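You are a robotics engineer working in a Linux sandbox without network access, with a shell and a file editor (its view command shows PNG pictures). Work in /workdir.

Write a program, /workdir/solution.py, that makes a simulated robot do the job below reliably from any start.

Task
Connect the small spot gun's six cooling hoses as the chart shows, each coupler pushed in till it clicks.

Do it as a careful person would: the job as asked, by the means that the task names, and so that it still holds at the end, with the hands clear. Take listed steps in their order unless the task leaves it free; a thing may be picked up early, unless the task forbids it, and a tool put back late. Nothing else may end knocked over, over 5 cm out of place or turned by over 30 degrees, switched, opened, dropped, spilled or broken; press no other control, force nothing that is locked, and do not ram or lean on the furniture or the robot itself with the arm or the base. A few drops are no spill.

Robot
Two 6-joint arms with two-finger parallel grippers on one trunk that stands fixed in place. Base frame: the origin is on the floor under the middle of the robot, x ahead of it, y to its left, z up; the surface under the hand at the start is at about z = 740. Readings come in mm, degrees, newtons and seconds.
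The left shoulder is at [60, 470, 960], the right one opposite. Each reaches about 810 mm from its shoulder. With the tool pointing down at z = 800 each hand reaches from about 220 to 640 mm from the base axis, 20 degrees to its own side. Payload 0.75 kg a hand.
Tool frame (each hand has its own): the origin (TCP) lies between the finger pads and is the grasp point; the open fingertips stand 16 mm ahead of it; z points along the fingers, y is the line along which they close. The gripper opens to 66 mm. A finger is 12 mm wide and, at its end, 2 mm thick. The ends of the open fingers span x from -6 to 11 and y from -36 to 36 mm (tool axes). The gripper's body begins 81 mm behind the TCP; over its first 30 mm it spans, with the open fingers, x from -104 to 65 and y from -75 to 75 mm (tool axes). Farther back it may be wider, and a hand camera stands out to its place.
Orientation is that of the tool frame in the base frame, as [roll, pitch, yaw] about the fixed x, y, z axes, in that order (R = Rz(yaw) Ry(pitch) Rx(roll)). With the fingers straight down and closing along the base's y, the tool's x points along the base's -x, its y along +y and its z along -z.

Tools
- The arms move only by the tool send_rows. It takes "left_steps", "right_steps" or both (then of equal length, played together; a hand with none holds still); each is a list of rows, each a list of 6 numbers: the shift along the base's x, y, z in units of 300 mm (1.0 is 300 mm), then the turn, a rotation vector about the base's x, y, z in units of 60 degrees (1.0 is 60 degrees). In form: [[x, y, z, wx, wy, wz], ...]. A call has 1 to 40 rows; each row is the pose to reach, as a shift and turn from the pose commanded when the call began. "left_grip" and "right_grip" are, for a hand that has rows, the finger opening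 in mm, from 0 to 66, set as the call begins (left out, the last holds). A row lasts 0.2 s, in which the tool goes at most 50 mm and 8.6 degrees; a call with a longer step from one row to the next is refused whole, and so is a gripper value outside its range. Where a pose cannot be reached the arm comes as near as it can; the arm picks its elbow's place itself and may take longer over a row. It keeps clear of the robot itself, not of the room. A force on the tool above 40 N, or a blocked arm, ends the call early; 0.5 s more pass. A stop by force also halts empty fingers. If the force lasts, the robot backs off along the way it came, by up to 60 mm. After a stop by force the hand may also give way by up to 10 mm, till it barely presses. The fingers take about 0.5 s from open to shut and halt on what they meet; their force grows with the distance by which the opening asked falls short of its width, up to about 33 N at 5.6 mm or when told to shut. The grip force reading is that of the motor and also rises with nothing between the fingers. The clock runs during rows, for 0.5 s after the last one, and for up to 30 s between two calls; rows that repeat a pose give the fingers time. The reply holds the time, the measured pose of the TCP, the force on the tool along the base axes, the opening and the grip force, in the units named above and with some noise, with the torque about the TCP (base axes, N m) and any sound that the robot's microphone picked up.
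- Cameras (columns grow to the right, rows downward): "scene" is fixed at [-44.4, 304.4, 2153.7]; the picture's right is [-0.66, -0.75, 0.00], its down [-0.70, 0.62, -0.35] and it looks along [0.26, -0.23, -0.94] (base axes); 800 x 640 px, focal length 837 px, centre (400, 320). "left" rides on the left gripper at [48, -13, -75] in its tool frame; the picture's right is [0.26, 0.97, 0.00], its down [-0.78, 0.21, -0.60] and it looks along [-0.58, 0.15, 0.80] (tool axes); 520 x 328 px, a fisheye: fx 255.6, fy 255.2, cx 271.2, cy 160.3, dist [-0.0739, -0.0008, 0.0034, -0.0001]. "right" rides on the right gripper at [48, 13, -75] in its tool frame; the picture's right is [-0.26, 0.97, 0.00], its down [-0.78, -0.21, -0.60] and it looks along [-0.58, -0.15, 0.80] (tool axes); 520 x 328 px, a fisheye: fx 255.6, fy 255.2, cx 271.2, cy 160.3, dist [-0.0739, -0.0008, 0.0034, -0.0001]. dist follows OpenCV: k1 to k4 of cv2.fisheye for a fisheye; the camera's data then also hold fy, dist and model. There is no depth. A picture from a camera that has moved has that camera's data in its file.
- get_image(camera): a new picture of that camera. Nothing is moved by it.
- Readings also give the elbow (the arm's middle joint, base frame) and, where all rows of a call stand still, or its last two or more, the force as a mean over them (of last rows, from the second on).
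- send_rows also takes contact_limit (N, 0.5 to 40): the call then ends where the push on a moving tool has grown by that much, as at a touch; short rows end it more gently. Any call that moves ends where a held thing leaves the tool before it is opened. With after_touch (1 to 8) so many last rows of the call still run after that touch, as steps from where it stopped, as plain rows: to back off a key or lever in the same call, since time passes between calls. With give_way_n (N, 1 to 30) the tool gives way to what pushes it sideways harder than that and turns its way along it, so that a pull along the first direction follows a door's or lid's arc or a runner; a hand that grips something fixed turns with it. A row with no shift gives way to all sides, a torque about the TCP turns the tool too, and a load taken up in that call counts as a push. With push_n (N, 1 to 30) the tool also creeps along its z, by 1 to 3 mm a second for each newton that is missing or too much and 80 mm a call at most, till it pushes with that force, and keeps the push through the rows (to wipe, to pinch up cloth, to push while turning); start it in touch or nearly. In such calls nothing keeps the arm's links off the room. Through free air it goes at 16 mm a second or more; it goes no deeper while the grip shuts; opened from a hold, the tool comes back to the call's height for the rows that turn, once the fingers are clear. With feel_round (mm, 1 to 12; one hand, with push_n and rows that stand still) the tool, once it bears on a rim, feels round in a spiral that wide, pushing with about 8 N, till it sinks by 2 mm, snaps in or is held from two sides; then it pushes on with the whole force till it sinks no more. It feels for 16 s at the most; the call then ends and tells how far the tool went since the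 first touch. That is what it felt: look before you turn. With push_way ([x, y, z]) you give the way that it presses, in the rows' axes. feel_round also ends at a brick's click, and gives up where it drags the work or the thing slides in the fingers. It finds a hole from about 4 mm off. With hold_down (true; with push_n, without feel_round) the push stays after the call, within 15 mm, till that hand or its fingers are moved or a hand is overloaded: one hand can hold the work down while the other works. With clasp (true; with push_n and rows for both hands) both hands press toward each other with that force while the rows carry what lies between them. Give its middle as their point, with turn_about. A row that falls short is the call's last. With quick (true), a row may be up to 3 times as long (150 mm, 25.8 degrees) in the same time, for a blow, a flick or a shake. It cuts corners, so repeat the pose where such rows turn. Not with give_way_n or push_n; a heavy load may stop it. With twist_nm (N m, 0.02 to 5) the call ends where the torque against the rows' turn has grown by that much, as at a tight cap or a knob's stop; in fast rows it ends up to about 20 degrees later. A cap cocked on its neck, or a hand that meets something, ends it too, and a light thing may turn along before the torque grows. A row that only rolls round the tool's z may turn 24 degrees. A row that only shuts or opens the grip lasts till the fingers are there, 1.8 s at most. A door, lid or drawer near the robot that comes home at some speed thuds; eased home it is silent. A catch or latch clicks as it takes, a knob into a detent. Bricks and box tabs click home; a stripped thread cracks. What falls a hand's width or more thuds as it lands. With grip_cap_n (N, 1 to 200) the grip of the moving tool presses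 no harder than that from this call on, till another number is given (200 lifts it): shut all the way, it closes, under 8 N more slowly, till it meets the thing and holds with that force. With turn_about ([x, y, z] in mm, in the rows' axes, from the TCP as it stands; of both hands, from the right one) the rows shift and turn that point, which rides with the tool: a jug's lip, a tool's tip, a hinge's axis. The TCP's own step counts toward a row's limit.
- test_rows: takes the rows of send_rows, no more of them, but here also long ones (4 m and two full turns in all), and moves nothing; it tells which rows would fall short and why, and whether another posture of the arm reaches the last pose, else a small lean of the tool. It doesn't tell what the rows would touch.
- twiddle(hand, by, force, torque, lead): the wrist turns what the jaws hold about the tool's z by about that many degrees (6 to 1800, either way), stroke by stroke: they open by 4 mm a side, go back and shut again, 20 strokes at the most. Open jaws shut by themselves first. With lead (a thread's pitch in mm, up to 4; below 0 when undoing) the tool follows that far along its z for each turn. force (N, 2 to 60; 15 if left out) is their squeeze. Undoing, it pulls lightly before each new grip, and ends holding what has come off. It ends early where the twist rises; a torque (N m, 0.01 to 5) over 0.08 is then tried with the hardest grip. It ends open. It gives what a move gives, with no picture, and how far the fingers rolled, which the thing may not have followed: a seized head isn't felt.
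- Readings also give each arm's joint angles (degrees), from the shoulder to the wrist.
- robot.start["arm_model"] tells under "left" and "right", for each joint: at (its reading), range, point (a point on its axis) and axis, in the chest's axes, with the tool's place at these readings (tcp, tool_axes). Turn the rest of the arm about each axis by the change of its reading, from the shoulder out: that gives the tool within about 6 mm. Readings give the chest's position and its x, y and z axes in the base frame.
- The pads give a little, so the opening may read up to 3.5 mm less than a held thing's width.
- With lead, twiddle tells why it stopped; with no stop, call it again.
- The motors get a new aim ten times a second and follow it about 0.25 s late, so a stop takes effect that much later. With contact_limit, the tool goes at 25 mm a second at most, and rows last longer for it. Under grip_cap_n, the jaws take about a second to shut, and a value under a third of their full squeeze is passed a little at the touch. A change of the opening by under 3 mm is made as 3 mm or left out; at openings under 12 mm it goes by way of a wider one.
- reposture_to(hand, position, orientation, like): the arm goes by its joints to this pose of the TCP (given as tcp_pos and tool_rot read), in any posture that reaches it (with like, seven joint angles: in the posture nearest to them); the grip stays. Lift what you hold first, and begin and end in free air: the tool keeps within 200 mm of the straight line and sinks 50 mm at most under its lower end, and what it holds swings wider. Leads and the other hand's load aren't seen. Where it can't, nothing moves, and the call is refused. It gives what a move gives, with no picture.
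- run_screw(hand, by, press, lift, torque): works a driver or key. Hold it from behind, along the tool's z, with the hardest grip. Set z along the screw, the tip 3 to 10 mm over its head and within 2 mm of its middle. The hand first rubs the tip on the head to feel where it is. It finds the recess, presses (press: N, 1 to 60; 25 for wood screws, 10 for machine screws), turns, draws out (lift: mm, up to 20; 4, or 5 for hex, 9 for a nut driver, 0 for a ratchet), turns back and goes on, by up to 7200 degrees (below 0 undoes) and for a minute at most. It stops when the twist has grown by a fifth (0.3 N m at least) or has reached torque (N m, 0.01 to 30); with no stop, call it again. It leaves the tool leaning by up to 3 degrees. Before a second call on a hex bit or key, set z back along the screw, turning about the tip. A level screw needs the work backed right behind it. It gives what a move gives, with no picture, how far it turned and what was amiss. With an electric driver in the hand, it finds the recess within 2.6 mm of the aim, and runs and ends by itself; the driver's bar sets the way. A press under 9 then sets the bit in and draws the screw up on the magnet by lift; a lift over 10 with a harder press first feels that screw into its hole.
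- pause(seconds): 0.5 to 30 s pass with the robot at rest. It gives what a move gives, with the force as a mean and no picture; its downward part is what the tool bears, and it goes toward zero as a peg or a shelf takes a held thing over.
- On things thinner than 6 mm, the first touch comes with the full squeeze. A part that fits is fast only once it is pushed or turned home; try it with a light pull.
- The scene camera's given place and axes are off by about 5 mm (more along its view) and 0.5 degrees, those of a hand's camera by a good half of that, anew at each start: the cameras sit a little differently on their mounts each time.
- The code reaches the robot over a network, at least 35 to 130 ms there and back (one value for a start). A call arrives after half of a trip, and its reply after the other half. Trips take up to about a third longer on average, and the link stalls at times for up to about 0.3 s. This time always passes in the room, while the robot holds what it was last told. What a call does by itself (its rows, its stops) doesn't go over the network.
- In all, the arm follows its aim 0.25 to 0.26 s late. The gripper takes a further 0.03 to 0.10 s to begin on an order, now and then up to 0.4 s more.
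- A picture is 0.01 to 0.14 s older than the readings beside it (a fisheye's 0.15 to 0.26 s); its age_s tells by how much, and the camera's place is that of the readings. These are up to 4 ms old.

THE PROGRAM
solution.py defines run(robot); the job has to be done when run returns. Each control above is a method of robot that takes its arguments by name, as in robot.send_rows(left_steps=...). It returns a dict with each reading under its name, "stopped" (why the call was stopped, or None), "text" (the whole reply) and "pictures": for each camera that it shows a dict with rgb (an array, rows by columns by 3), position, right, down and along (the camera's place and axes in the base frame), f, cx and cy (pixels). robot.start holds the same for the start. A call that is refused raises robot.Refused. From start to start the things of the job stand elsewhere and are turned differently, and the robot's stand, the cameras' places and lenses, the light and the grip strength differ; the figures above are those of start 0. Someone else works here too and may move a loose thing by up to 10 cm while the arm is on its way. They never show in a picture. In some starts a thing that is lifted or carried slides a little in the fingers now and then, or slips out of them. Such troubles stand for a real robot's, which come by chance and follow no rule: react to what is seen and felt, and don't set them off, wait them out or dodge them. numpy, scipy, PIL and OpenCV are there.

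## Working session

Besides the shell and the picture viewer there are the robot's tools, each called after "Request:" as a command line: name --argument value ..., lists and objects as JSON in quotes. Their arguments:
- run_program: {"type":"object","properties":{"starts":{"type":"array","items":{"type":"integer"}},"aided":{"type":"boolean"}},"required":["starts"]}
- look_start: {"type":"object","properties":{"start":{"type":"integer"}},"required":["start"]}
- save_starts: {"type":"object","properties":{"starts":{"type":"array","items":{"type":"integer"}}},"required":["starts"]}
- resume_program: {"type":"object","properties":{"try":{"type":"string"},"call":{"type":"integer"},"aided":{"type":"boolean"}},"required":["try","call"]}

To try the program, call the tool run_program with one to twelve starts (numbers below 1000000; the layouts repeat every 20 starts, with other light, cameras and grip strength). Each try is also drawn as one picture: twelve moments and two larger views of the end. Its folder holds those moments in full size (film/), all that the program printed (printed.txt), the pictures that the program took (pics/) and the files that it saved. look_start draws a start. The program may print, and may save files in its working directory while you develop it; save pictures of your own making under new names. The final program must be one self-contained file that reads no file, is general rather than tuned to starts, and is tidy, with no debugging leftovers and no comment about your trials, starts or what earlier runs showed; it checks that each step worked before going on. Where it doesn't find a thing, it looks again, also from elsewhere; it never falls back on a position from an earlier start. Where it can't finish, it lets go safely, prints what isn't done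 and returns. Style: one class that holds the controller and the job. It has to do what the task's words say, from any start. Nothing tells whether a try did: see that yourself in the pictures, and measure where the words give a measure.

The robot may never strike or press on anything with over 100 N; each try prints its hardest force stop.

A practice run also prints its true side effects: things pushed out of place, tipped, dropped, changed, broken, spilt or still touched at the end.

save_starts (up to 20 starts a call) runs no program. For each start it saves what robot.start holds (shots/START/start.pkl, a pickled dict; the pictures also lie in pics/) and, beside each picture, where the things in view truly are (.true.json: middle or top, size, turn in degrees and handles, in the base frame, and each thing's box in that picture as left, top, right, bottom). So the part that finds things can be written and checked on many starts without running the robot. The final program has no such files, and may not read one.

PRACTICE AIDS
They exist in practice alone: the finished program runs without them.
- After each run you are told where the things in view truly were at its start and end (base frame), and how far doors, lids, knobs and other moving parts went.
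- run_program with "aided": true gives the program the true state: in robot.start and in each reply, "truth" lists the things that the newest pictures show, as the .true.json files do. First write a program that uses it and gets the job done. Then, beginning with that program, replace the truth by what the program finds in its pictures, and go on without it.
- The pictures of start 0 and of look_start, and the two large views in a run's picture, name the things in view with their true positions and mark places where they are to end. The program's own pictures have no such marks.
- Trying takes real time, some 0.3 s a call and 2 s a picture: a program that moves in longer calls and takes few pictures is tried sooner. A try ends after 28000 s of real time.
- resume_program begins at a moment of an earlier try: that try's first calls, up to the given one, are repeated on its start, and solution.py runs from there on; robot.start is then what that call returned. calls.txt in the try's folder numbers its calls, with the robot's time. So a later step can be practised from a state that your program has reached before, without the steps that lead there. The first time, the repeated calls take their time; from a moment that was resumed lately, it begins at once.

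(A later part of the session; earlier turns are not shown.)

View /workdir/v/m.png

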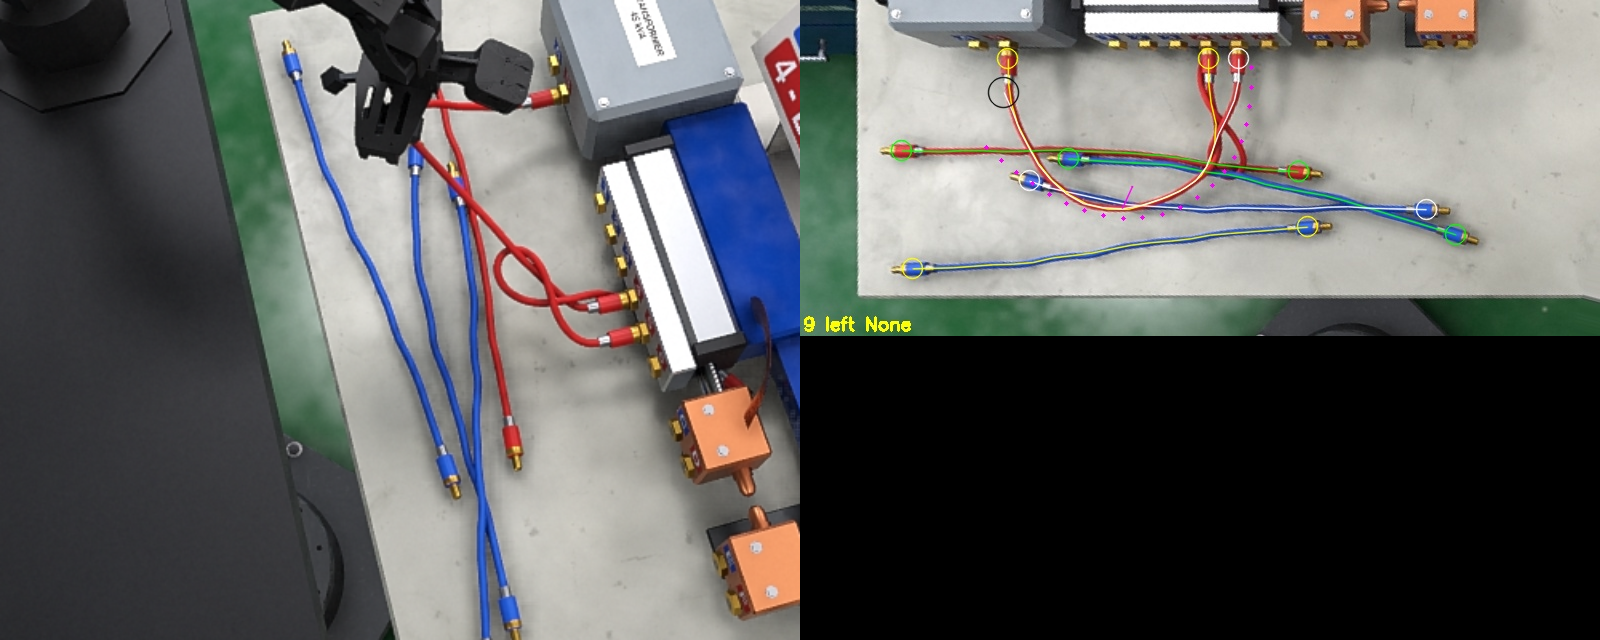

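```bash
cd /workdir && wc -l main.py && sed -n 1,420p main.py
```

```text
1208 main.py
"""Connects the spot gun's six cooling hoses as its chart shows.

The scene camera finds the gun and traces the hoses. One coupler at a time is then picked up and
pushed into its socket, guided by the camera of the hand that holds it. Lengths are in mm, angles in
degrees, and poses are 4 x 4 matrices in the base frame.
"""
import itertools
from collections import namedtuple
from functools import reduce

import cv2
import numpy as np
from numpy.linalg import inv, norm
from scipy.spatial import KDTree
from scipy.spatial.transform import Rotation as Rot

EX, EY, EZ = np.eye(3)
HANDS = ('left', 'right')

# The chart: the two sockets of each hose, the left one first.
CHART = {'blue': ['A1', '2C', '3E'], 'red': ['B4', '5D', '6F']}
COLOUR = {name: colour for colour, pairs in CHART.items() for name in ''.join(pairs)}
PARTNER = {a: b for pairs in CHART.values() for pair in pairs for a, b in (pair, pair[::-1])}

# The gun's frame lies in the mouth of socket 1, with x into the socket and z up.
SOCKET_Y = dict(zip('AB123456CDEF', (166, 130, 0, -36, -72, -108, -144, -180, -245, -281, -374, -410)))
BORE_RADIUS, LABEL = 4.9, np.array([7.5, 0, 25.2])
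GUN_BOXES = [((7, 130), (45, 250), (-24, 80)), ((7, 130), (-430, 45), (-22, 42)), ((70, 130), (-430, 45), (42, 85)),
             ((0, 7), (-420, 176), (-10, 10)), ((20, 130), (-400, 200), (-62, -22))]
TABLE_EDGE_X, TABLE_EDGE_Y = -297, 359

# In the base frame: the robot's own deck, which the grippers must keep out of, and the heights of things.
DECK = ((-1000, 179), (-1000, 1000), (0, 841))
TABLE_Z, HOSE_Z, LYING_Z, SOCKET_Z, CARRY_Z, TRAVEL_Z = 740, 744.5, 748.5, 802, 852, 930

# A coupler's frame lies in the middle of its body, with x toward its tip. Parts: from, to, radius, surface.
NOTHING, TINT, BRASS, STEEL = range(4)
COUPLER = [(-31, -25, 4.5, TINT), (-25, -15, 5.6, STEEL), (-15, 7, 8.5, TINT), (7, 14, 8.5, BRASS),
           (14, 15, 8.2, TINT), (15, 29, 4.0, BRASS)]
TIP, SEATED, STUB, HOSE_LENGTH, TRACE_STEP = 29, -15, 27, 446, 5
LINKS, SPRINGINESS = 20, 500  # a hose as a chain from coupler to coupler; its stiffness over a coupler's friction

# In the tool's frame, with a finger's y counted from its pad: the finger's end as its camera sees it, and cross
# sections of fingers and gripper (z, least x, greatest x, greatest y).
FINGER_RIDGE, FINGER_TIP, FINGER_HEEL, FINGER_BACK = np.array(
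    [[10.0, 9.1, 6.8], [8.3, .8, 19.4], [-1.7, .3, 18.1], [-8.7, 2.3, -.9]])
FINGER_SECTIONS = [(19.4, -2, 8.5, 2.5), (6.8, -6, 10, 9), (-6, -10, 11, 10), (-20, -13, 13, 14), (-34, -18, 15, 20),
                   (-48, -23, 20, 25), (-64, -28, 27, 28)]
BODY_SECTIONS = [(-68, 30, 65, 32), (-81, -40, 15, 75), (-81, -104, 65, 28), (-140, -45, 45, 45)]
LOOK_OPENING, GRASP_OPENING = 44, 26

# Ways to hold a thing: tilt back over the hose, lean to the side, and turn about the vertical.
PLUG_GRIPS = list(itertools.product((20, 28, 12), (0, -10, 10, -20, 20), [0]))
SHIFT_GRIPS = list(itertools.product((20, 0), (0, -12, 12, -24, 24, -35, 35), (0, 180)))

# Pushes on a coupler in newtons, each with the depth that its tip must have reached before.
PUSHES = [(1, -9), (4, -9), (8, 1), (13, 6), (30, 7), (13, 7), (38, 7), (13, 7), (46, 7), (13, 7), (56, 7)]

UPPER_ARM, FOREARM, HAND_LENGTH = 305.9, 300, 200
TOOL_IN_WRIST = np.column_stack([-EZ, EY, EX])
JOINT_RANGE = np.array([[-120, 10.5, 20, -120, 10, -168], [120, 175, 160, 120, 121, 168]])
DEAD_BAND = np.array([.14, 1.0, .33, .1, .22, .1])
STIFFNESS = np.array([220, 265, 227, 110, 110, 110])  # N m per radian

CHANNELS = {'red': (1, -2, .3), 'blue': (-.7, -.6, 1), 'brass': (.2, .8, -1), 'light': (.33, .33, .33)}

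End = namedtuple('End', 'pose score socket')
Hose = namedtuple('Hose', 'colour shape ends doubt')
Trail = namedtuple('Trail', 'at yaw cost length parent sparse')
Edges = namedtuple('Edges', 'points along brighter channels')
Grasp = namedtuple('Grasp', 'hand colour thing on_hose held way_out')
Plan = namedtuple('Plan', 'cost grasp socket goal')


# Geometry

def unit(v):
    return v / np.maximum(norm(v, axis=-1, keepdims=True), 1e-12)


def turn(rotvec):
    return Rot.from_rotvec(rotvec, degrees=True).as_matrix()


def rotvec(R):
    return Rot.from_matrix(R[..., :3, :3]).as_rotvec(degrees=True)


def pose(position=(0, 0, 0), rotation=np.eye(3)):
    T = np.tile(np.eye(4), np.shape(position)[:-1] + (1, 1))
    T[..., :3, :3], T[..., :3, 3] = rotation, position
    return T


def rolled(angle):
    return pose(rotation=turn(angle * EX))


def raised(T, height):
    return pose(np.maximum(T[..., :3, 3], [-np.inf, -np.inf, height]), T[..., :3, :3])


def apply(T, points):
    return np.asarray(points, float) @ T[:3, :3].T + T[:3, 3]


def heading(yaw, pitch=0):
    yaw, pitch = np.broadcast_arrays(np.radians(yaw), np.radians(pitch))
    return np.stack([np.cos(yaw) * np.cos(pitch), np.sin(yaw) * np.cos(pitch), np.sin(pitch)], -1)


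def axes_along(yaw, pitch=0):
    return np.stack([heading(yaw, pitch), heading(yaw + 90), heading(yaw, pitch + 90)], -1)


def level_pose(position, yaw):
    return pose(position, axes_along(yaw))


def bearing(v):
    return np.degrees(np.arctan2(v[..., 1], v[..., 0]))


def wrap(angle):
    return (angle + 180) % 360 - 180


def lattice(*axes):
    return np.stack(np.meshgrid(*axes, indexing='ij'), -1).reshape(-1, len(axes)).astype(float)


def span(reach, step):
    return np.arange(-round(reach / step), round(reach / step) + 1) * step


def excess(value, limit):
    return np.maximum(value - limit, 0)


def resample(line, links):
    along = np.r_[0, norm(np.diff(line, axis=0), axis=1).cumsum()]
    return np.column_stack([np.interp(np.linspace(0, along[-1], links + 1), along, column) for column in line.T])


def box_distance(points, boxes):
    """How far each point lies outside the nearest box."""
    columns = np.moveaxis(points, -1, 0).astype(np.float32, order='C')
    return reduce(np.minimum, (reduce(np.maximum, (np.maximum(low - c, c - high) for c, (low, high) in zip(columns, box)))
                               for box in boxes))


# Arms

def joints_at(shoulder, T):
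    """Waist, upper arm, elbow and the three wrist angles that put the tool at T."""
    wrist = T[..., :3, 3] - HAND_LENGTH * T[..., :3, 2] - shoulder
    reach = norm(wrist, axis=-1)
    slope = np.degrees(np.arcsin(wrist[..., 2] / reach))
    up, down = (np.degrees(np.arccos(np.clip((a * a + reach ** 2 - b * b) / (2 * a * reach), -1, 1)))
                for a, b in ((UPPER_ARM, FOREARM), (FOREARM, UPPER_ARM)))
    M = axes_along(bearing(wrist), slope - down).swapaxes(-1, -2) @ T[..., :3, :3] @ TOOL_IN_WRIST.T
    hand = np.degrees([np.arctan2(M[..., 1, 0], -M[..., 2, 0]), np.arccos(np.clip(M[..., 0, 0], -1, 1)),
                       np.arctan2(M[..., 0, 1], M[..., 0, 2])])
    return np.stack([bearing(wrist), slope + up, up + down, *hand], -1)


def tool_at(shoulder, q):
    waist, upper, lower = q[..., 0], q[..., 1], q[..., 1] - q[..., 2]
    R = axes_along(waist, lower) @ Rot.from_euler('XYX', q[..., 3:], degrees=True).as_matrix() @ TOOL_IN_WRIST
    wrist = shoulder + UPPER_ARM * heading(waist, upper) + FOREARM * heading(waist, lower)
    return pose(wrist + HAND_LENGTH * R[..., 2], R)


def tool_yaw(shoulder, T):
    """The tool's yaw, counted through the range of the wrist."""
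    waist = bearing(T[..., :3, 3] - HAND_LENGTH * T[..., :3, 2] - shoulder)
    return waist + wrap(bearing(T[..., :3, 1]) - 90 - waist)


def route(shoulder, poses, stride=28):
    """Closely spaced tool poses on the straight lines from the first pose through the others."""
    legs = []
    for A, B in zip(poses, poses[1:]):
        spin = (tool_yaw(shoulder, B) - tool_yaw(shoulder, A)) * EZ
        rest, shift = rotvec(turn(-spin) @ B[:3, :3] @ A[:3, :3].T), (B - A)[:3, 3]
        count = int(max(norm(shift) / stride, (norm(spin) + norm(rest)) / 5)) + 1
        k = np.arange(1, count + 1)[:, None] / count
        legs.append(pose(A[:3, 3] + k * shift, turn(k * spin) @ turn(k * rest) @ A[:3, :3]))
    return np.concatenate(legs)


def strain(q):
    """Cost of an arm's posture: it grows near the joints' limits, and steeply beyond them."""
    beyond = np.maximum(JOINT_RANGE[0] - q, q - JOINT_RANGE[1])
    return .4 * excess(40, q[..., 2]) + .3 * excess(25, q[..., 4]) + 8 * excess(beyond, -1.5).sum(-1)


def holding(tilt, lean=0, flip=0, on_hose=False):
    """Pose of the tool in the frame of the thing that it holds, as deep as the table allows at that lean."""
    R, lean = turn(-tilt * EY) @ np.diag([-1, 1, -1]), np.radians(abs(lean))
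    depth = (5 - 5.5 * np.sin(lean) if on_hose else 7.3 - 9 * np.sin(lean)) / np.cos(lean)
    return level_pose((0, 0, 0), flip) @ pose([-4.5, 0, -depth] - R @ (FINGER_TIP * [1, 0, 1]), R)


def taking(things, grips, on_hose=False):
    """Poses of the tool that take each lying thing with each grip."""
    return things[..., None, :, :] @ [rolled(grip[1]) @ holding(*grip, on_hose) for grip in grips]


def hovering(tool):
    return tool @ pose([12, 0, -50])


def gripper_points(tools, opening):
    """Points on the gripper at each pose, nine to a cross section."""
    sections = [(z, low, high, y + opening / 2) for z, low, high, y in FINGER_SECTIONS] + BODY_SECTIONS
    points = np.vstack([lattice(np.linspace(low, high, 3), (-y, 0, y), [z]) for z, low, high, y in sections])
    return points @ tools[..., :3, :3].swapaxes(-1, -2) + tools[..., None, :3, 3]


# Hoses

def hose_from(colour, ends, path, doubt):
    """A hose by its traced path; an end that isn't seen is put where the path leads."""
    if len(ends) < 2:
        yaw = bearing(path[-1] - path[-4])
        ends = [ends[0], End(level_pose(path[-1] * [1, 1, 0] + STUB * heading(yaw) + LYING_Z * EZ, yaw), 0, None)]
    return Hose(colour, resample(np.vstack([ends[0].pose[:3, 3], path, ends[1].pose[:3, 3]]), LINKS), ends, doubt)


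def astray(hose, plugged):
    """Whether a hose sits in a socket that it can't stay in: its other end has gone, or must go, to a wrong one."""
    a, b = (end.socket for end in hose.ends)
    return bool(a) and b != PARTNER[a] and bool(b or PARTNER[a] in plugged)


def crowd_of(hoses):
    """A search tree of points along the hoses and their couplers, and in the room below them."""
    coupler = np.vstack([lattice((-12, -4, 4, 10), (-4, 4), [4]), lattice((18, 25), [0], [0])])
    points = np.vstack([np.empty((0, 3))] + [resample(hose.shape, 5 * LINKS) for hose in hoses]
                       + [apply(end.pose, coupler) for hose in hoses for end in hose.ends])
    points = np.vstack([points - drop * EZ for drop in range(0, 70, 6)])
    return KDTree(points[points[:, 2] > TABLE_Z - 2])


def dragged(hose, nodes, ways, released):
    """Where a hose comes to lie when each of these nodes is led along its way (x, y, turn).

    The hose is taken for a level elastic rod that rubs on the table with its couplers alone. Its state is the place
    of its first node and the angles of its links.
    """
    count, links, anchored = len(nodes), np.diff(hose.shape[:, :2], axis=0), bool(hose.ends[0].socket)
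    lengths = .985 * norm(links, axis=1)
    rest = np.r_[hose.shape[0, :2], np.unwrap(np.radians(bearing(links)))]
    marks = np.column_stack([np.zeros(count), np.full(count, LINKS), nodes])
    levers = lengths * (marks[..., None] > np.arange(LINKS))
    one = np.eye(LINKS + 2)
    bends, gripped = np.diff(one[2:], axis=0), one[2 + np.minimum(nodes, LINKS - 1)]
    springs = SPRINGINESS * bends.T @ bends
    state = np.tile(rest, (count, 1))

    def directions(quarters=0):
        return heading(np.degrees(state[:, 2:]) + 90 * quarters)[..., :2]

    def places():
        return state[:, None, :2] + levers @ directions()

    stages = [(a + k * (b - a), True) for a, b in zip(ways, ways[1:]) for k in (.25, .5, .75, 1)]
    for aim, held in stages + [(ways[-1], not released)] * 4:
        goal, slid = places(), np.full((count, 3), 10.)
        goal[:, 2] = aim[:, :2]
        turned = rest + gripped * np.radians(aim[:, 2:])
        clamps = 100 * SPRINGINESS * (held * gripped + anchored * one[2])
        drags = clamps + .01 * SPRINGINESS * one[2:].sum(0)
        for _ in range(4):
            grips = np.repeat([1, 1, 0] / np.maximum(slid, .1) + [10 * anchored, 0, 10 * held], 2, 1)
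            J = np.concatenate([np.tile(np.eye(2), (count, 3, 1, 1)),
                                levers[:, :, None] * directions(1).swapaxes(1, 2)[:, None]], -1).reshape(count, 6, -1)
            pulls = J.swapaxes(1, 2) * grips[:, None]
            load = pulls @ (goal - places()).reshape(count, 6, 1) + (clamps * (turned - state) - state @ springs)[..., None]
            state = state + np.linalg.solve(pulls @ J + springs + drags[:, None] * one, load)[..., 0]
            slid = norm(places() - goal, axis=-1)
    flat = np.concatenate([state[:, None, :2], lengths[:, None] * directions()], 1).cumsum(1)
    return np.dstack([flat, np.full((count, LINKS + 1), LYING_Z)])


def link_yaws(shapes):
    return np.unwrap(bearing(np.diff(shapes, axis=-2)) % 360, period=360)


def winding(shapes, seat, name):
    """The yaw of a hose's last end, counted from where it has to point in that socket to leave a plain loop."""
    yaw = link_yaws(shapes)[..., -1]
    return yaw - 360 * (SOCKET_Y[name] < SOCKET_Y[seat]) if seat else wrap(yaw)


# Pictures

def pixels(pic, points):
    x, y, z = np.moveaxis((points - pic['position']) @ np.transpose([pic['right'], pic['down'], pic['along']]), -1, 0)
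    if pic.get('model') == 'fisheye':
        r = np.maximum(np.hypot(x, y), 1e-9)
        t = np.arctan2(r, z)
        scale = t * np.polyval([*pic['dist'][::-1], 1], t * t) / r
    else:
        scale = 1 / np.maximum(z, 1e-6)
    return np.stack([pic['f'] * x * scale + pic['cx'], pic.get('fy', pic['f']) * y * scale + pic['cy']], -1)


def in_picture(pic, uv):
    return ((uv > 1) & (uv < np.array(pic['rgb'].shape[1::-1]) - 2)).all(-1)


def sample(image, uv):
    flat = uv.reshape(-1, 2).astype(np.float32)
    padded = np.concatenate([flat, np.zeros((512 - len(flat) % 512, 2), np.float32)]).reshape(-1, 512, 2)
    values = cv2.remap(image, padded, None, cv2.INTER_LINEAR, borderMode=cv2.BORDER_REPLICATE)
    return values.reshape((-1,) + image.shape[2:])[:len(flat)].reshape(uv.shape[:-1] + image.shape[2:])


def colour_maps(pic):
    """How red, blue, brassy and dark each pixel is (0 to 1), with the table taken as white."""
    if 'maps' not in pic:
        rgb = pic['rgb'].astype(np.float32)
        uv = pixels(pic, lattice(np.arange(200, 520, 5), np.arange(-500, 500, 5), [TABLE_Z]))
        table = sample(rgb, uv[in_picture(pic, uv)])
        white = np.median(table[table.min(1) >= .7 * np.percentile(table.min(1), 85)], 0)
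        r, g, b = np.moveaxis(rgb / white, -1, 0)
        maps = dict(red=(r - g - abs(g - b)) / .65, blue=(b - np.maximum(r, g)) / .52,
                    brass=(np.minimum(r, g) - b - np.maximum(r - g - .25, 0)) / .35,
                    dark=(.45 - np.maximum.reduce([r, g, b])) / .1)
        pic['maps'] = {name: np.clip(m, 0, 1) for name, m in maps.items()}
    return pic['maps']


def seen(pic, name, points):
    """A colour map's values where the picture shows these points."""
    uv = pixels(pic, points)
    return sample(colour_maps(pic)[name], uv) * in_picture(pic, uv)


# The scene camera's view

def find_gun(pic):
    """Pose of the gun by its row of sockets and labels, and how well these fit."""
    def scores(places):
        total = 0
        for name, offset in SOCKET_Y.items():
            at = np.column_stack([places[:, :2], np.full(len(places), SOCKET_Z)]) + offset * heading(places[:, 2] + 90)
            for shift, weight in (((0, -7, 0), 1), ((0, 7, 0), 1), ((3, 0, 10), 1), ((0, 0, -8), 1),
                                  ((0, -18, 0), -2), ((0, 18, 0), -2)):
                total = total + weight * seen(pic, 'brass', at + shift)
            total = total + sum(seen(pic, COLOUR[name], at + LABEL + side * EY) for side in (-8, 8))
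        return total / (4 * len(SOCKET_Y))

    coarse = lattice(np.arange(400, 660, 4), np.arange(-100, 350, 4), span(9, 1.5))
    fine = coarse[scores(coarse).argmax()] + lattice(span(5, .5), span(4, .5), span(1.5, .25))
    score = scores(fine)
    x, y, yaw = fine[score.argmax()]
    return level_pose([x, y, SOCKET_Z], yaw), score.max()


def socket_pose(gun, name):
    return gun @ pose(SOCKET_Y[name] * EY)


def blank_gun(pic, gun):
    """Clears the gun out of the colour maps, and adds maps of all that may hide a hose."""
    maps = colour_maps(pic)
    cover = np.zeros_like(maps['red'])
    for ys, top in (((45, 250), 80), ((-428, 45), 42)):
        corners = pixels(pic, apply(gun, np.vstack([lattice([0], ys, [-12]), lattice([8, 400], ys, [-20, top])])))
        cv2.fillConvexPoly(cover, cv2.convexHull(corners.round().astype(np.int32)), 1)
    for name in ('red', 'blue', 'brass'):
        maps[name] *= 1 - cover
    for colour, other in itertools.permutations(CHART):
        maps['over ' + colour] = cv2.dilate(np.maximum.reduce([cover, maps[other], maps['brass'], maps['dark']]),
                                            np.ones((3, 3)))


def coupler_scores(pic, colour, places):
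    """How well a lying coupler fits at each (x, y, yaw)."""
    centre = np.column_stack([places[:, :2], np.full(len(places), LYING_Z)])
    axis, side = heading(places[:, 2]), heading(places[:, 2] + 90)

    def mean(name, along, across):
        return np.mean([seen(pic, name, centre + s * axis + t * side) for s in along for t in across], 0)

    body = mean(colour, (-12, -4, 3), (-6, 0, 6)) - .3 * mean(colour, (-10, 0), (-12, 12))
    brass = (mean('brass', (11,), (-5, 0, 5)) + 2 * mean('brass', (19, 25), (-1.5, 1.5))) / 3
    neck = mean(colour, (-30, -35), (-2, 2)) - mean(colour, (-21, -19), (-2, 2))
    return np.minimum(.4 * body + .35 * brass + .25 * neck, 2 * np.minimum(body, brass))


def find_couplers(pic, colour, seated):
    """What looks like a lying coupler of that colour, apart from the seated ones."""
    spots = lattice(np.arange(130, 660, 2.5), np.arange(-620, 620, 2.5), [LYING_Z])
    spots = spots[seen(pic, colour, spots) > .5]
    around = np.vstack([radius * heading(np.arange(0, 360, 15)) for radius in (11, 22)])
    spots = spots[seen(pic, 'brass', spots[:, None] + around).max(1) > .35]
    for end in seated:
        spots = spots[norm(pixels(pic, spots) - pixels(pic, end.pose[:3, 3]), axis=1) > 7]
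    places = np.column_stack([np.repeat(spots[:, :2], 36, 0), np.tile(np.arange(0, 360, 10), len(spots))])
    scores, found = coupler_scores(pic, colour, places), []
    while len(found) < 9 - len(seated) and scores.max(initial=0) > .4:
        near = places[scores.argmax()] + lattice(span(2, .5), span(2, .5), span(9, 1.5))
        fine = coupler_scores(pic, colour, near)
        x, y, yaw = near[fine.argmax()]
        found.append(End(level_pose([x, y, LYING_Z], yaw), fine.max(), None))
        scores[norm(places[:, :2] - (x, y), axis=1) < 13] = 0
    return found


def hose_height(distance):
    """Height of a hose at that distance from a seated coupler."""
    k = min(max(distance, 0) / 170, 1)
    return SOCKET_Z - (SOCKET_Z - HOSE_Z) * k * k * (3 - 2 * k)


def follow(pic, colour, end):
```

```bash
cd /workdir && sed -n 420,800p main.py
```

```text
def follow(pic, colour, end):
    """The likeliest courses of a hose from one of its ends, as a tree of places; the last is the best at full length."""
    turns = np.array([-22, -13, -7, -3, 0, 3, 7, 13, 22])
    at, yaw = apply(end.pose, [-STUB * EX]), bearing(-end.pose[None, :3, 0])
    cost, bend = np.zeros(1), np.zeros(1)
    steps, earlier = [(at, yaw, cost, [0], [-1])], 0
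    for length in range(TRACE_STEP, HOSE_LENGTH, TRACE_STEP):
        z, count = hose_height(length if end.socket else np.inf), len(at)
        parent, change = np.repeat(np.arange(count), len(turns)), np.tile(turns, count)
        yaw = yaw[parent] + change
        at = at[parent] + heading(yaw) * np.sqrt(TRACE_STEP ** 2 - (z - at[0, 2]) ** 2)
        at[:, 2] = z
        cut = seen(pic, colour, at + np.array([-7, -2.2, 2.2, 7])[:, None, None] * heading(yaw + 90))
        ridge = (cut[1] + cut[2]) / 4 + np.maximum(cut[1] - cut[0], cut[2] - cut[3]) / 2
        misfit = 1 - np.maximum(ridge, .5 * seen(pic, 'over ' + colour, at))
        cost = cost[parent] + 2 * misfit ** 2 + (change / 16) ** 2 + ((change - bend[parent]) / 12) ** 2
        width = 900 if length < .6 * HOSE_LENGTH else 200 if length + TRACE_STEP < HOSE_LENGTH else 1
        alive = cheapest(np.column_stack([at[:, :2] / 1.5, yaw / 4]), cost)[:width]
        at, yaw, cost, bend = at[alive], yaw[alive], cost[alive], .6 * bend[parent[alive]] + .4 * change[alive]
        steps.append((at, yaw, cost, [length] * len(alive), earlier + parent[alive]))
        earlier += count
    at, yaw, cost, length, parent = map(np.concatenate, zip(*steps))
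    return Trail(at, yaw, cost, length, parent, cheapest(np.column_stack([at[:, :2] / 4, length / 10]), cost))


def cheapest(cells, costs):
    """The index of the cheapest item in each cell of a unit grid, in the order of their costs."""
    order = np.argsort(costs)
    return order[np.sort(np.unique(cells[order].astype(int) @ [1, 10 ** 4, 10 ** 8], return_index=True)[1])]


def course(trail, i):
    """The points that lead to a trail's i-th place."""
    chain = [i]
    while trail.parent[chain[-1]] >= 0:
        chain.append(trail.parent[chain[-1]])
    return trail.at[chain[::-1]]


def join(ahead, back, slack, kinked):
    """Cost and points of the best hose of about the right length in which the courses from two ends meet.

    A hose that rears up looks shorter than it is, and kinked.
    """
    def marks(trail, facing, reach):
        rows = trail.sparse if kinked else np.flatnonzero(abs(trail.length - HOSE_LENGTH / 2) <= reach)
        return rows, np.column_stack([trail.at[rows, :2] / 2.5, facing * 6 * (not kinked) * heading(trail.yaw[rows]),
                                      facing * (trail.length[rows] - HOSE_LENGTH / 2 + 15 * kinked) / slack])

    (i, asked), (j, offered) = marks(ahead, 1, TRACE_STEP / 2), marks(back, -1, 3 * slack + TRACE_STEP)
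    gaps, nearest = KDTree(np.c_[offered, np.sqrt(back.cost[j])]).query(np.c_[asked, 0 * i], distance_upper_bound=12)
    costs = ahead.cost[i] + gaps ** 2 + 18 * kinked
    best = costs.argmin()
    return costs[best], np.vstack([course(ahead, i[best]), course(back, j[nearest[best] % len(j)])[-2::-1]])


def trace_hoses(pic, colour, gun, plugged, known):
    """The likeliest ways to read the picture as the hoses of that colour, best first: cost and hoses.

    A hose is the likelier for lying where one of the known hoses lay, and for joining the sockets that it should.
    """
    ends = [End(socket_pose(gun, name) @ pose(SEATED * EX), 1, name) for name in plugged if COLOUR[name] == colour]
    seats = [end.socket for end in ends]
    ends += find_couplers(pic, colour, ends)
    trails = [follow(pic, colour, end) for end in ends]
    options = []
    for i, j in itertools.combinations_with_replacement(range(len(ends)), 2):
        a, b = ends[i].socket, ends[j].socket if j > i else None
        if i == j:
            misfit, path = trails[i].cost[-1] + 6, course(trails[i], -1)
        else:
            misfit, path = min(join(trails[i], trails[j], 5 + 6 * (bool(a) + bool(b)), False),
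                               join(trails[i], trails[j], 25, True), key=lambda joint: joint[0])
        if misfit < np.inf:
            joined = sorted({i, j})
            hose = hose_from(colour, [ends[k] for k in joined], path, misfit)
            moved = min((norm(hose.shape - old.shape[::way], axis=1).max() for old in known for way in (1, -1)), default=99)
            cost = misfit - sum(30 * (ends[k].score - .4) for k in joined) - 5 * (moved < 18) + 12 * astray(hose, plugged)
            options.append((cost, joined, hose))
    options = sorted(options, key=lambda option: option[0])[:40]
    spots = apply(gun, lattice(np.arange(TABLE_EDGE_X, 40, 4), np.arange(-560, TABLE_EDGE_Y, 4), [HOSE_Z - SOCKET_Z]))
    spots = pixels(pic, spots[seen(pic, colour, spots) > .6])
    gaps = np.array([KDTree(pixels(pic, resample(hose.shape, 200))).query(spots)[0] for *_, hose in options] + [99 + spots[:, 0]])
    readings = []
    for count in range(len(CHART[colour]) + 1):
        for chosen in itertools.combinations(range(len(options)), count):
            used = [j for k in chosen for j in options[k][1]]
            if len(set(used)) == len(used):
                unexplained = gaps[[*chosen, -1]].min(0) > 6.5
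                missing = 30 * (len(CHART[colour]) - count) + 100 * len(set(range(len(seats))) - set(used))
                readings.append((sum(options[k][0] for k in chosen) + .3 * unexplained.sum() + missing, chosen, unexplained))
    DEBUG_TRACE(ends, options)  #D
    return [(total, [options[k][2]._replace(doubt=(options[k][2].doubt, (unexplained & (gaps[k] < 16)).sum(), unexplained.sum())) for k in chosen])
            for total, chosen, unexplained in sorted(readings, key=lambda reading: reading[0])[:30]]


# The hand cameras' view

def register(scene, pic, centre, offset):
    """The offset from the scene picture's frame to a hand picture's around a point, and how well they match."""
    def patch(picture, middle, reach):
        spots = middle + lattice(span(reach, 2), span(reach, 2), [0])
        shown = in_picture(picture, pixels(picture, spots)) * (1 - seen(picture, 'dark', spots))
        maps = np.stack([seen(picture, name, spots) for name in ('red', 'blue', 'brass')] + [shown], -1)
        return cv2.GaussianBlur(maps.reshape(reach + 1, reach + 1, 4).astype(np.float32), (0, 0), 1.3)

    def overlay(a, b):
        return cv2.matchTemplate(np.ascontiguousarray(a), np.ascontiguousarray(b), cv2.TM_CCORR)

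    near, far = patch(pic, centre + offset, 84), patch(scene, centre, 60)
    bell = np.exp(-.5 * (span(60, 2) / 30) ** 2).astype(np.float32)
    weighted = far[..., :3] * np.outer(bell, bell)[..., None]
    match = 2 * overlay(near[..., :3], weighted) / (
        overlay((near[..., :3] ** 2).sum(-1), np.outer(bell, bell))
        + overlay(near[..., 3], (far[..., :3] * weighted).sum(-1)) + 15)
    shifts = lattice(span(24, 2), span(24, 2), [0])
    best = (match.ravel() - (norm(shifts, axis=1) / 60) ** 2).argmax()
    return offset + shifts[best], match.ravel()[best]


def coupler_surface(eye, targets, margin=0):
    """What of a coupler the rays from eye through the targets meet first (the coupler's frame)."""
    d = targets - eye
    a, b = np.maximum((d[:, 1:] ** 2).sum(1), 1e-12), d[:, 1:] @ eye[1:]
    forward = np.where(abs(d[:, 0]) < 1e-9, 1e-9, d[:, 0])
    nearest, met = np.full(len(d), np.inf), np.full(len(d), NOTHING)
    for start, stop, radius, surface in COUPLER:
        square = b * b - a * (eye[1:] @ eye[1:] - (radius + margin) ** 2)
        root = np.sqrt(np.maximum(square, 0))
        faces = np.array([start - margin - eye[0], stop + margin - eye[0]])[:, None] / forward
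        enter, leave = np.maximum((-b - root) / a, faces.min(0)), np.minimum((-b + root) / a, faces.max(0))
        hit = (square > 0) & (enter < leave) & (enter < nearest)
        nearest[hit], met[hit] = enter[hit], surface
    return met


def radial(angle):
    return np.roll(heading(angle), 1, -1)


def flanks(eye, start, stop, radius):
    """Points on the two outlines of a cylinder along x, as seen from eye."""
    facing, spread = bearing(eye[1:]), np.degrees(np.arccos(min(radius / norm(eye[1:]), 1)))
    along = np.arange(start + 1, stop - .5, 1.5)[:, None] * EX
    return np.vstack([along + radius * radial(facing + side * spread) for side in (-1, 1)])


def coupler_edges(eye, colour):
    sides = np.vstack([flanks(eye, *part[:3]) for part in COUPLER[1:]])
    rims = np.vstack([s * EX + radius * radial(np.linspace(0, 360, int(radius * 4.5), endpoint=False)) for s, radius in
                      ((-25, 4.5), (-25, 5.6), (-15, 5.6), (-15, 8.5), (7, 8.5), (14, 8.5), (28.5, 3.8))])
    points, along = np.vstack([sides, rims]), np.vstack([np.tile(EX, (len(sides), 1)), unit(np.cross(EX, rims))])
    across = unit(np.cross(along, points - eye))
    met = [coupler_surface(eye, points + k * across) for k in (-.9, -.15, .15, .9)]
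    tint, brass = ((met[2] == surface) * 1 - (met[1] == surface) for surface in (TINT, BRASS))
    side = np.where(tint != 0, tint, brass)
    keep = (met[0] == met[1]) & (met[2] == met[3]) & (side != 0)
    return Edges(points[keep], along[keep], (across * side[:, None])[keep], np.where(tint != 0, colour, 'brass')[keep])


def hose_edges(eye, colour):
    points = flanks(eye, -14, 14, 4.5)
    return Edges(points, np.tile(EX, (len(points), 1)), points * [0, -1, -1], np.full(len(points), colour))


def finger_edges(opening):
    rows = [((a + k * (b - a) + opening / 2 * EY) * mirror, unit(b - a) * mirror, np.multiply(out, mirror), 'light')
            for mirror in ([1, 1, 1], [1, -1, 1])
            for a, b, out, count in ((FINGER_TIP, FINGER_RIDGE, [1, 0, 1], 10), (FINGER_TIP, FINGER_HEEL, [0, -1, 1], 6),
                                     (FINGER_HEEL, FINGER_BACK, [-1, -1, 0], 10))
            for k in np.linspace(.15, .85, count)]
    return Edges(*map(np.array, zip(*rows)))


def socket_edges(name, plugged, reach):
    """Outlines of the labels and of the empty bores within reach of a socket, in that socket's frame."""
    rows = []
    for other, y in SOCKET_Y.items():
        centre = (y - SOCKET_Y[name]) * EY
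        if norm(centre) <= reach:
            if other not in plugged:
                rows += [(centre + BORE_RADIUS * out, np.cross(EX, out), out, 'brass')
                         for out in radial(np.arange(0, 360, 18))]
            rows += [(centre + LABEL + side * half * out + k * run, run, -side * out, COLOUR[other])
                     for out, run, half, length in ((EY, EZ, 12, 8), (EZ, EY, 10, 10))
                     for side in (-1, 1) for k in np.linspace(-length, length, 7)]
    return Edges(*map(np.array, zip(*rows)))


def edge_pixels(pic, T, edges):
    """Pixels of the edge points, and the normals there toward the brighter side."""
    uv = pixels(pic, apply(T, edges.points))
    normal = unit(pixels(pic, apply(T, edges.points + .1 * edges.along)) - uv)[:, ::-1] * [1, -1]
    side = ((pixels(pic, apply(T, edges.points + .1 * edges.brighter)) - uv) * normal).sum(1)
    return uv, normal * np.sign(side)[:, None]


def edge_rises(pic, edges, uv, normal, blur):
    """How much each edge's channel rises across it, with the edges at the pixels uv (..., edges, 2)."""
    rises = np.zeros(uv.shape[:-1], np.float32)
    for name in set(edges.channels):
        if (name, blur) not in pic:
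            channel = pic['rgb'].astype(np.float32) @ np.float32(CHANNELS[name])
            pic[name, blur] = cv2.GaussianBlur(excess(channel, 0) if blur > 1 else channel, (0, 0), blur)
        these = edges.channels == name
        at, step = uv[..., these, :], max(blur, 1) * normal[these]
        rises[..., these] = sample(pic[name, blur], at + step) - sample(pic[name, blur], at - step)
    return rises * in_picture(pic, uv)


def search(pic, T, edges, doubt):
    """The pose near T, by random trials, at which the edges fit best; doubt is T's error along and about its axes."""
    rng, moves = np.random.default_rng(0), np.zeros((1, 6))
    edges = Edges(*(part[::1 + len(part) // 110] for part in edges))
    normal = edge_pixels(pic, T, edges)[1]
    for spread, blur, count in ((1, 4, 4000), (.35, 2.5, 1500), (.15, 1.5, 1000)):
        moves = rng.choice(moves, count) + spread * rng.normal(size=(count, 6)) * doubt
        points = edges.points @ turn(moves[:, 3:]).transpose(0, 2, 1) + moves[:, None, :3]
        score = np.tanh(edge_rises(pic, edges, pixels(pic, apply(T, points)), normal, blur) / 40).sum(1)
        moves = moves[np.argsort(.3 * ((moves / doubt) ** 2).sum(1) - score)[:30]]
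    return T @ pose(moves[0, :3], turn(moves[0, 3:]))


def fit(pic, guess, outline, doubt):
    """A thing's pose near the guess, its edges, and how well the picture bears out each of them (0 to 1)."""
    doubt = np.array(doubt, float)
    T = search(pic, guess, outline(guess), doubt)
    for reach in (4, 3, 2, 1.5, 1.5):
        edges = outline(T)
        uv, normal = edge_pixels(pic, T, edges)
        offsets = span(reach + .5, .25)
        rises = edge_rises(pic, edges, uv + offsets[:, None, None] * normal, normal, .7)
        peak = np.clip(rises.argmax(0), 1, len(offsets) - 2)
        a, b, c = (rises[peak + k, np.arange(len(uv))] for k in (-1, 0, 1))
        found = offsets[peak] + .25 * np.clip((a - c) / np.minimum(2 * (a - 2 * b + c), -1e-3), -.5, .5)
        weight = np.clip((b - 6) / 14, 0, 1) * (peak == rises.argmax(0))
        nudged = (pixels(pic, apply(T @ pose(e[:3], turn(e[3:])), edges.points)) for e in .01 * np.eye(6))
        J = np.column_stack([((moved - uv) * normal).sum(1) / .01 for moved in nudged])
        off, step = np.r_[(inv(guess) @ T)[:3, 3], rotvec(inv(guess) @ T)], np.zeros(6)
        for scale in (reach, reach / 2, reach / 3, reach / 3):
            w = weight / (1 + ((found - J @ step) / scale) ** 2) ** 2
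            step = np.linalg.solve(J.T @ (J * w[:, None]) + np.diag(doubt ** -2), J.T @ (w * found) - off / doubt ** 2)
        T = T @ pose(step[:3], turn(step[3:]))
    return T, edges, weight * (abs(found - J @ step) < .9)


def fit_thing(pic, guess, colour, on_hose, doubt):
    """Pose of a coupler or of a stretch of hose, and the share of its outline that is seen."""
    edges_from = hose_edges if on_hose else coupler_edges
    T, edges, support = fit(pic, guess, lambda T: edges_from(apply(inv(T), pic['position']), colour), doubt)
    DEBUG_FIT(pic, T, edges, support)  #D
    return T, support.mean()


def fit_socket(pic, guess, name, plugged, coupler, doubt, reach=170):
    """Pose of a socket, seen past the held coupler (if any), and the number of edge points that bear it out."""
    edges = socket_edges(name, plugged, reach)

    def outline(T):
        shown = in_picture(pic, pixels(pic, apply(T, edges.points)))
        if coupler is not None:
            points = apply(inv(coupler) @ T, edges.points)
            shown &= coupler_surface(apply(inv(coupler), pic['position']), points, 1) == NOTHING
        return Edges(*(part[shown] for part in edges))

    T, used, support = fit(pic, guess, outline, doubt)
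    DEBUG_FIT(pic, T, used, support)  #D
    return T, support.sum()


class HoseFitter:
    """Controls the arms and does the job."""

    def __init__(self, robot):
        self.robot, self.reading = robot, robot.start
        chest = np.array(robot.start['chest position'])
        self.shoulder = {hand: chest + robot.start['arm_model'][hand]['point'][1] for hand in HANDS}
        self.command = {hand: self.read_pose(hand) for hand in HANDS}
        self.side = {hand: np.zeros(6) for hand in HANDS}  # where each joint stands in its dead band, -1 to 1
        self.skew = {hand: pose() for hand in HANDS}  # from the tool's axes as they are read to the true ones
        self.camera_shift = {hand: np.zeros(3) for hand in HANDS}  # in the tool's frame
        self.offset = {hand: np.zeros(3) for hand in HANDS}  # from the scene camera's frame to the hand's
        self.gun_offset, self.gun_skew = {}, {}  # offset and skew as last seen at the sockets
        self.gun = self.scene = None
        self.hoses, self.plugged, self.clicked = [], [], []
        self.snapped = False
        self.failures, self.shifts = [], 0  # since the last coupler went in
        self.rng = np.random.default_rng(0)

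    # Moving

    def read_pose(self, hand):
        angles = self.reading[hand + '_tool_rot']
        return pose(self.reading[hand + '_tcp_pos'], Rot.from_euler('xyz', angles, degrees=True).as_matrix())

    def tool(self, hand):
        return self.read_pose(hand) @ self.skew[hand]

    def joints(self, hand, tool):
        return joints_at(self.shoulder[hand], tool @ inv(self.skew[hand]))

    def sag(self, hand):
        """How far each joint's command lies ahead of the joint, friction apart."""
        lead = joints_at(self.shoulder[hand], self.command[hand]) - self.joints(hand, self.tool(hand))
        return wrap(lead) - self.side[hand] * DEAD_BAND

    def send(self, hand, poses, opening=None, **options):
        """Commands the poses as rows; tells whether they all ran."""
        if opening is not None:
            options[hand + '_grip'] = opening
        for first in range(0, len(poses), 40):
            rows, origin = poses[first:first + 40], self.command[hand]
            steps = np.hstack([(rows - origin)[:, :3, 3] / 300, rotvec(rows @ inv(origin)) / 60])
            try:
                self.reading = self.robot.send_rows(**{hand + '_steps': steps.tolist()}, **options)
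            except self.robot.Refused as refusal:
                print('REFUSED', refusal)  #D
                return False
            self.command[hand] = rows[-1]
            self.snapped |= 'snap' in self.reading['text']
            DEBUG_SEND(self, hand)  #D
            if self.reading['stopped'] or 'out of reach' in self.reading['text']:
                self.command[hand], self.side[hand] = self.read_pose(hand), np.zeros(6)
                return False
        return True

    def go(self, hand, *poses, opening=None, gain=1, stride=28):
        """Moves the tool through the poses, leading each joint across the dead band of its friction."""
        start = previous = self.joints(hand, self.tool(hand))
        side, sag, aims = self.side[hand], self.sag(hand), []
        for q in self.joints(hand, route(self.shoulder[hand], [self.tool(hand), *poses], stride)):
            side = side + (np.sign(q - previous) - side) * np.minimum(abs(q - previous) / .1, 1)
            kept = np.exp(-(abs(q - start).max() / 30) ** 2)
            aims.append(start + gain * (q - start) + kept * sag + side * DEAD_BAND)
            previous = q
        self.side[hand] = side
        return self.send(hand, tool_at(self.shoulder[hand], np.array(aims + aims[-1:] * (1 + (len(aims) > 3)))), opening)

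    def grip(self, hand, opening, **options):
        self.send(hand, np.array([self.command[hand]] * 2), opening, **options)
        return self.reading[hand + '_width']

    def press(self, hand, tool, held, sag, force):
        """Aims at that pose of the tool and pushes with that force along the axis of the held coupler."""
        shoulder, coupler, q = self.shoulder[hand], tool @ inv(held), self.joints(hand, tool)
        nudged = tool_at(shoulder, q + .01 * np.eye(6)) @ self.skew[hand] @ inv(held)
        levers = (inv(coupler) @ nudged)[:, 0, 3] / np.radians(.01) / 1000
        self.side[hand] = np.sign(force) * np.tanh((self.joints(hand, coupler @ pose(3 * EX) @ held) - q) / .1)
        goal = tool_at(shoulder, q + sag + self.side[hand] * DEAD_BAND + np.degrees(force * levers / STIFFNESS))
        return self.send(hand, np.array([*route(shoulder, [self.command[hand], goal], 48 if force else 12), goal]))

    def parking(self, hand):
        return pose(self.shoulder[hand] * [1, 1.15, 1] + [140, 0, 90], np.diag([-1, 1, -1]))

    def park(self, hand):
        for _ in range(3):
            if self.go(hand, raised(self.tool(hand), TRAVEL_Z), self.parking(hand)):
                break

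    def let_go(self, hand):
        self.grip(hand, GRASP_OPENING - 1)
        self.go(hand, self.tool(hand) @ pose(-40 * EZ), stride=15)

    # Looking

    def picture(self, camera):
        pic = dict(self.robot.get_image(camera=camera)['pictures'][camera])
        pic['position'] = np.array(pic['position'], float)
        if camera in HANDS:
            fix = self.tool(camera) @ pose(self.camera_shift[camera]) @ inv(self.read_pose(camera))
            pic.update({axis: fix[:3, :3] @ pic[axis] for axis in ('right', 'down', 'along')})
            pic['position'] = apply(fix, pic['position'])
        return pic

    def true_up(self, hand, name, socket):
        """Turns the tool's axes so that a socket that the hand has seen is square with the gun; returns that socket."""
        tool = self.tool(hand)
        fix = pose(tool[:3, 3], self.gun[:3, :3] @ socket[:3, :3].T) @ pose(-tool[:3, 3])
        self.skew[hand] = self.gun_skew[hand] = inv(self.read_pose(hand)) @ fix @ tool
        self.gun_offset[hand] = (fix @ socket - socket_pose(self.gun, name))[:3, 3]
        return fix @ socket
```

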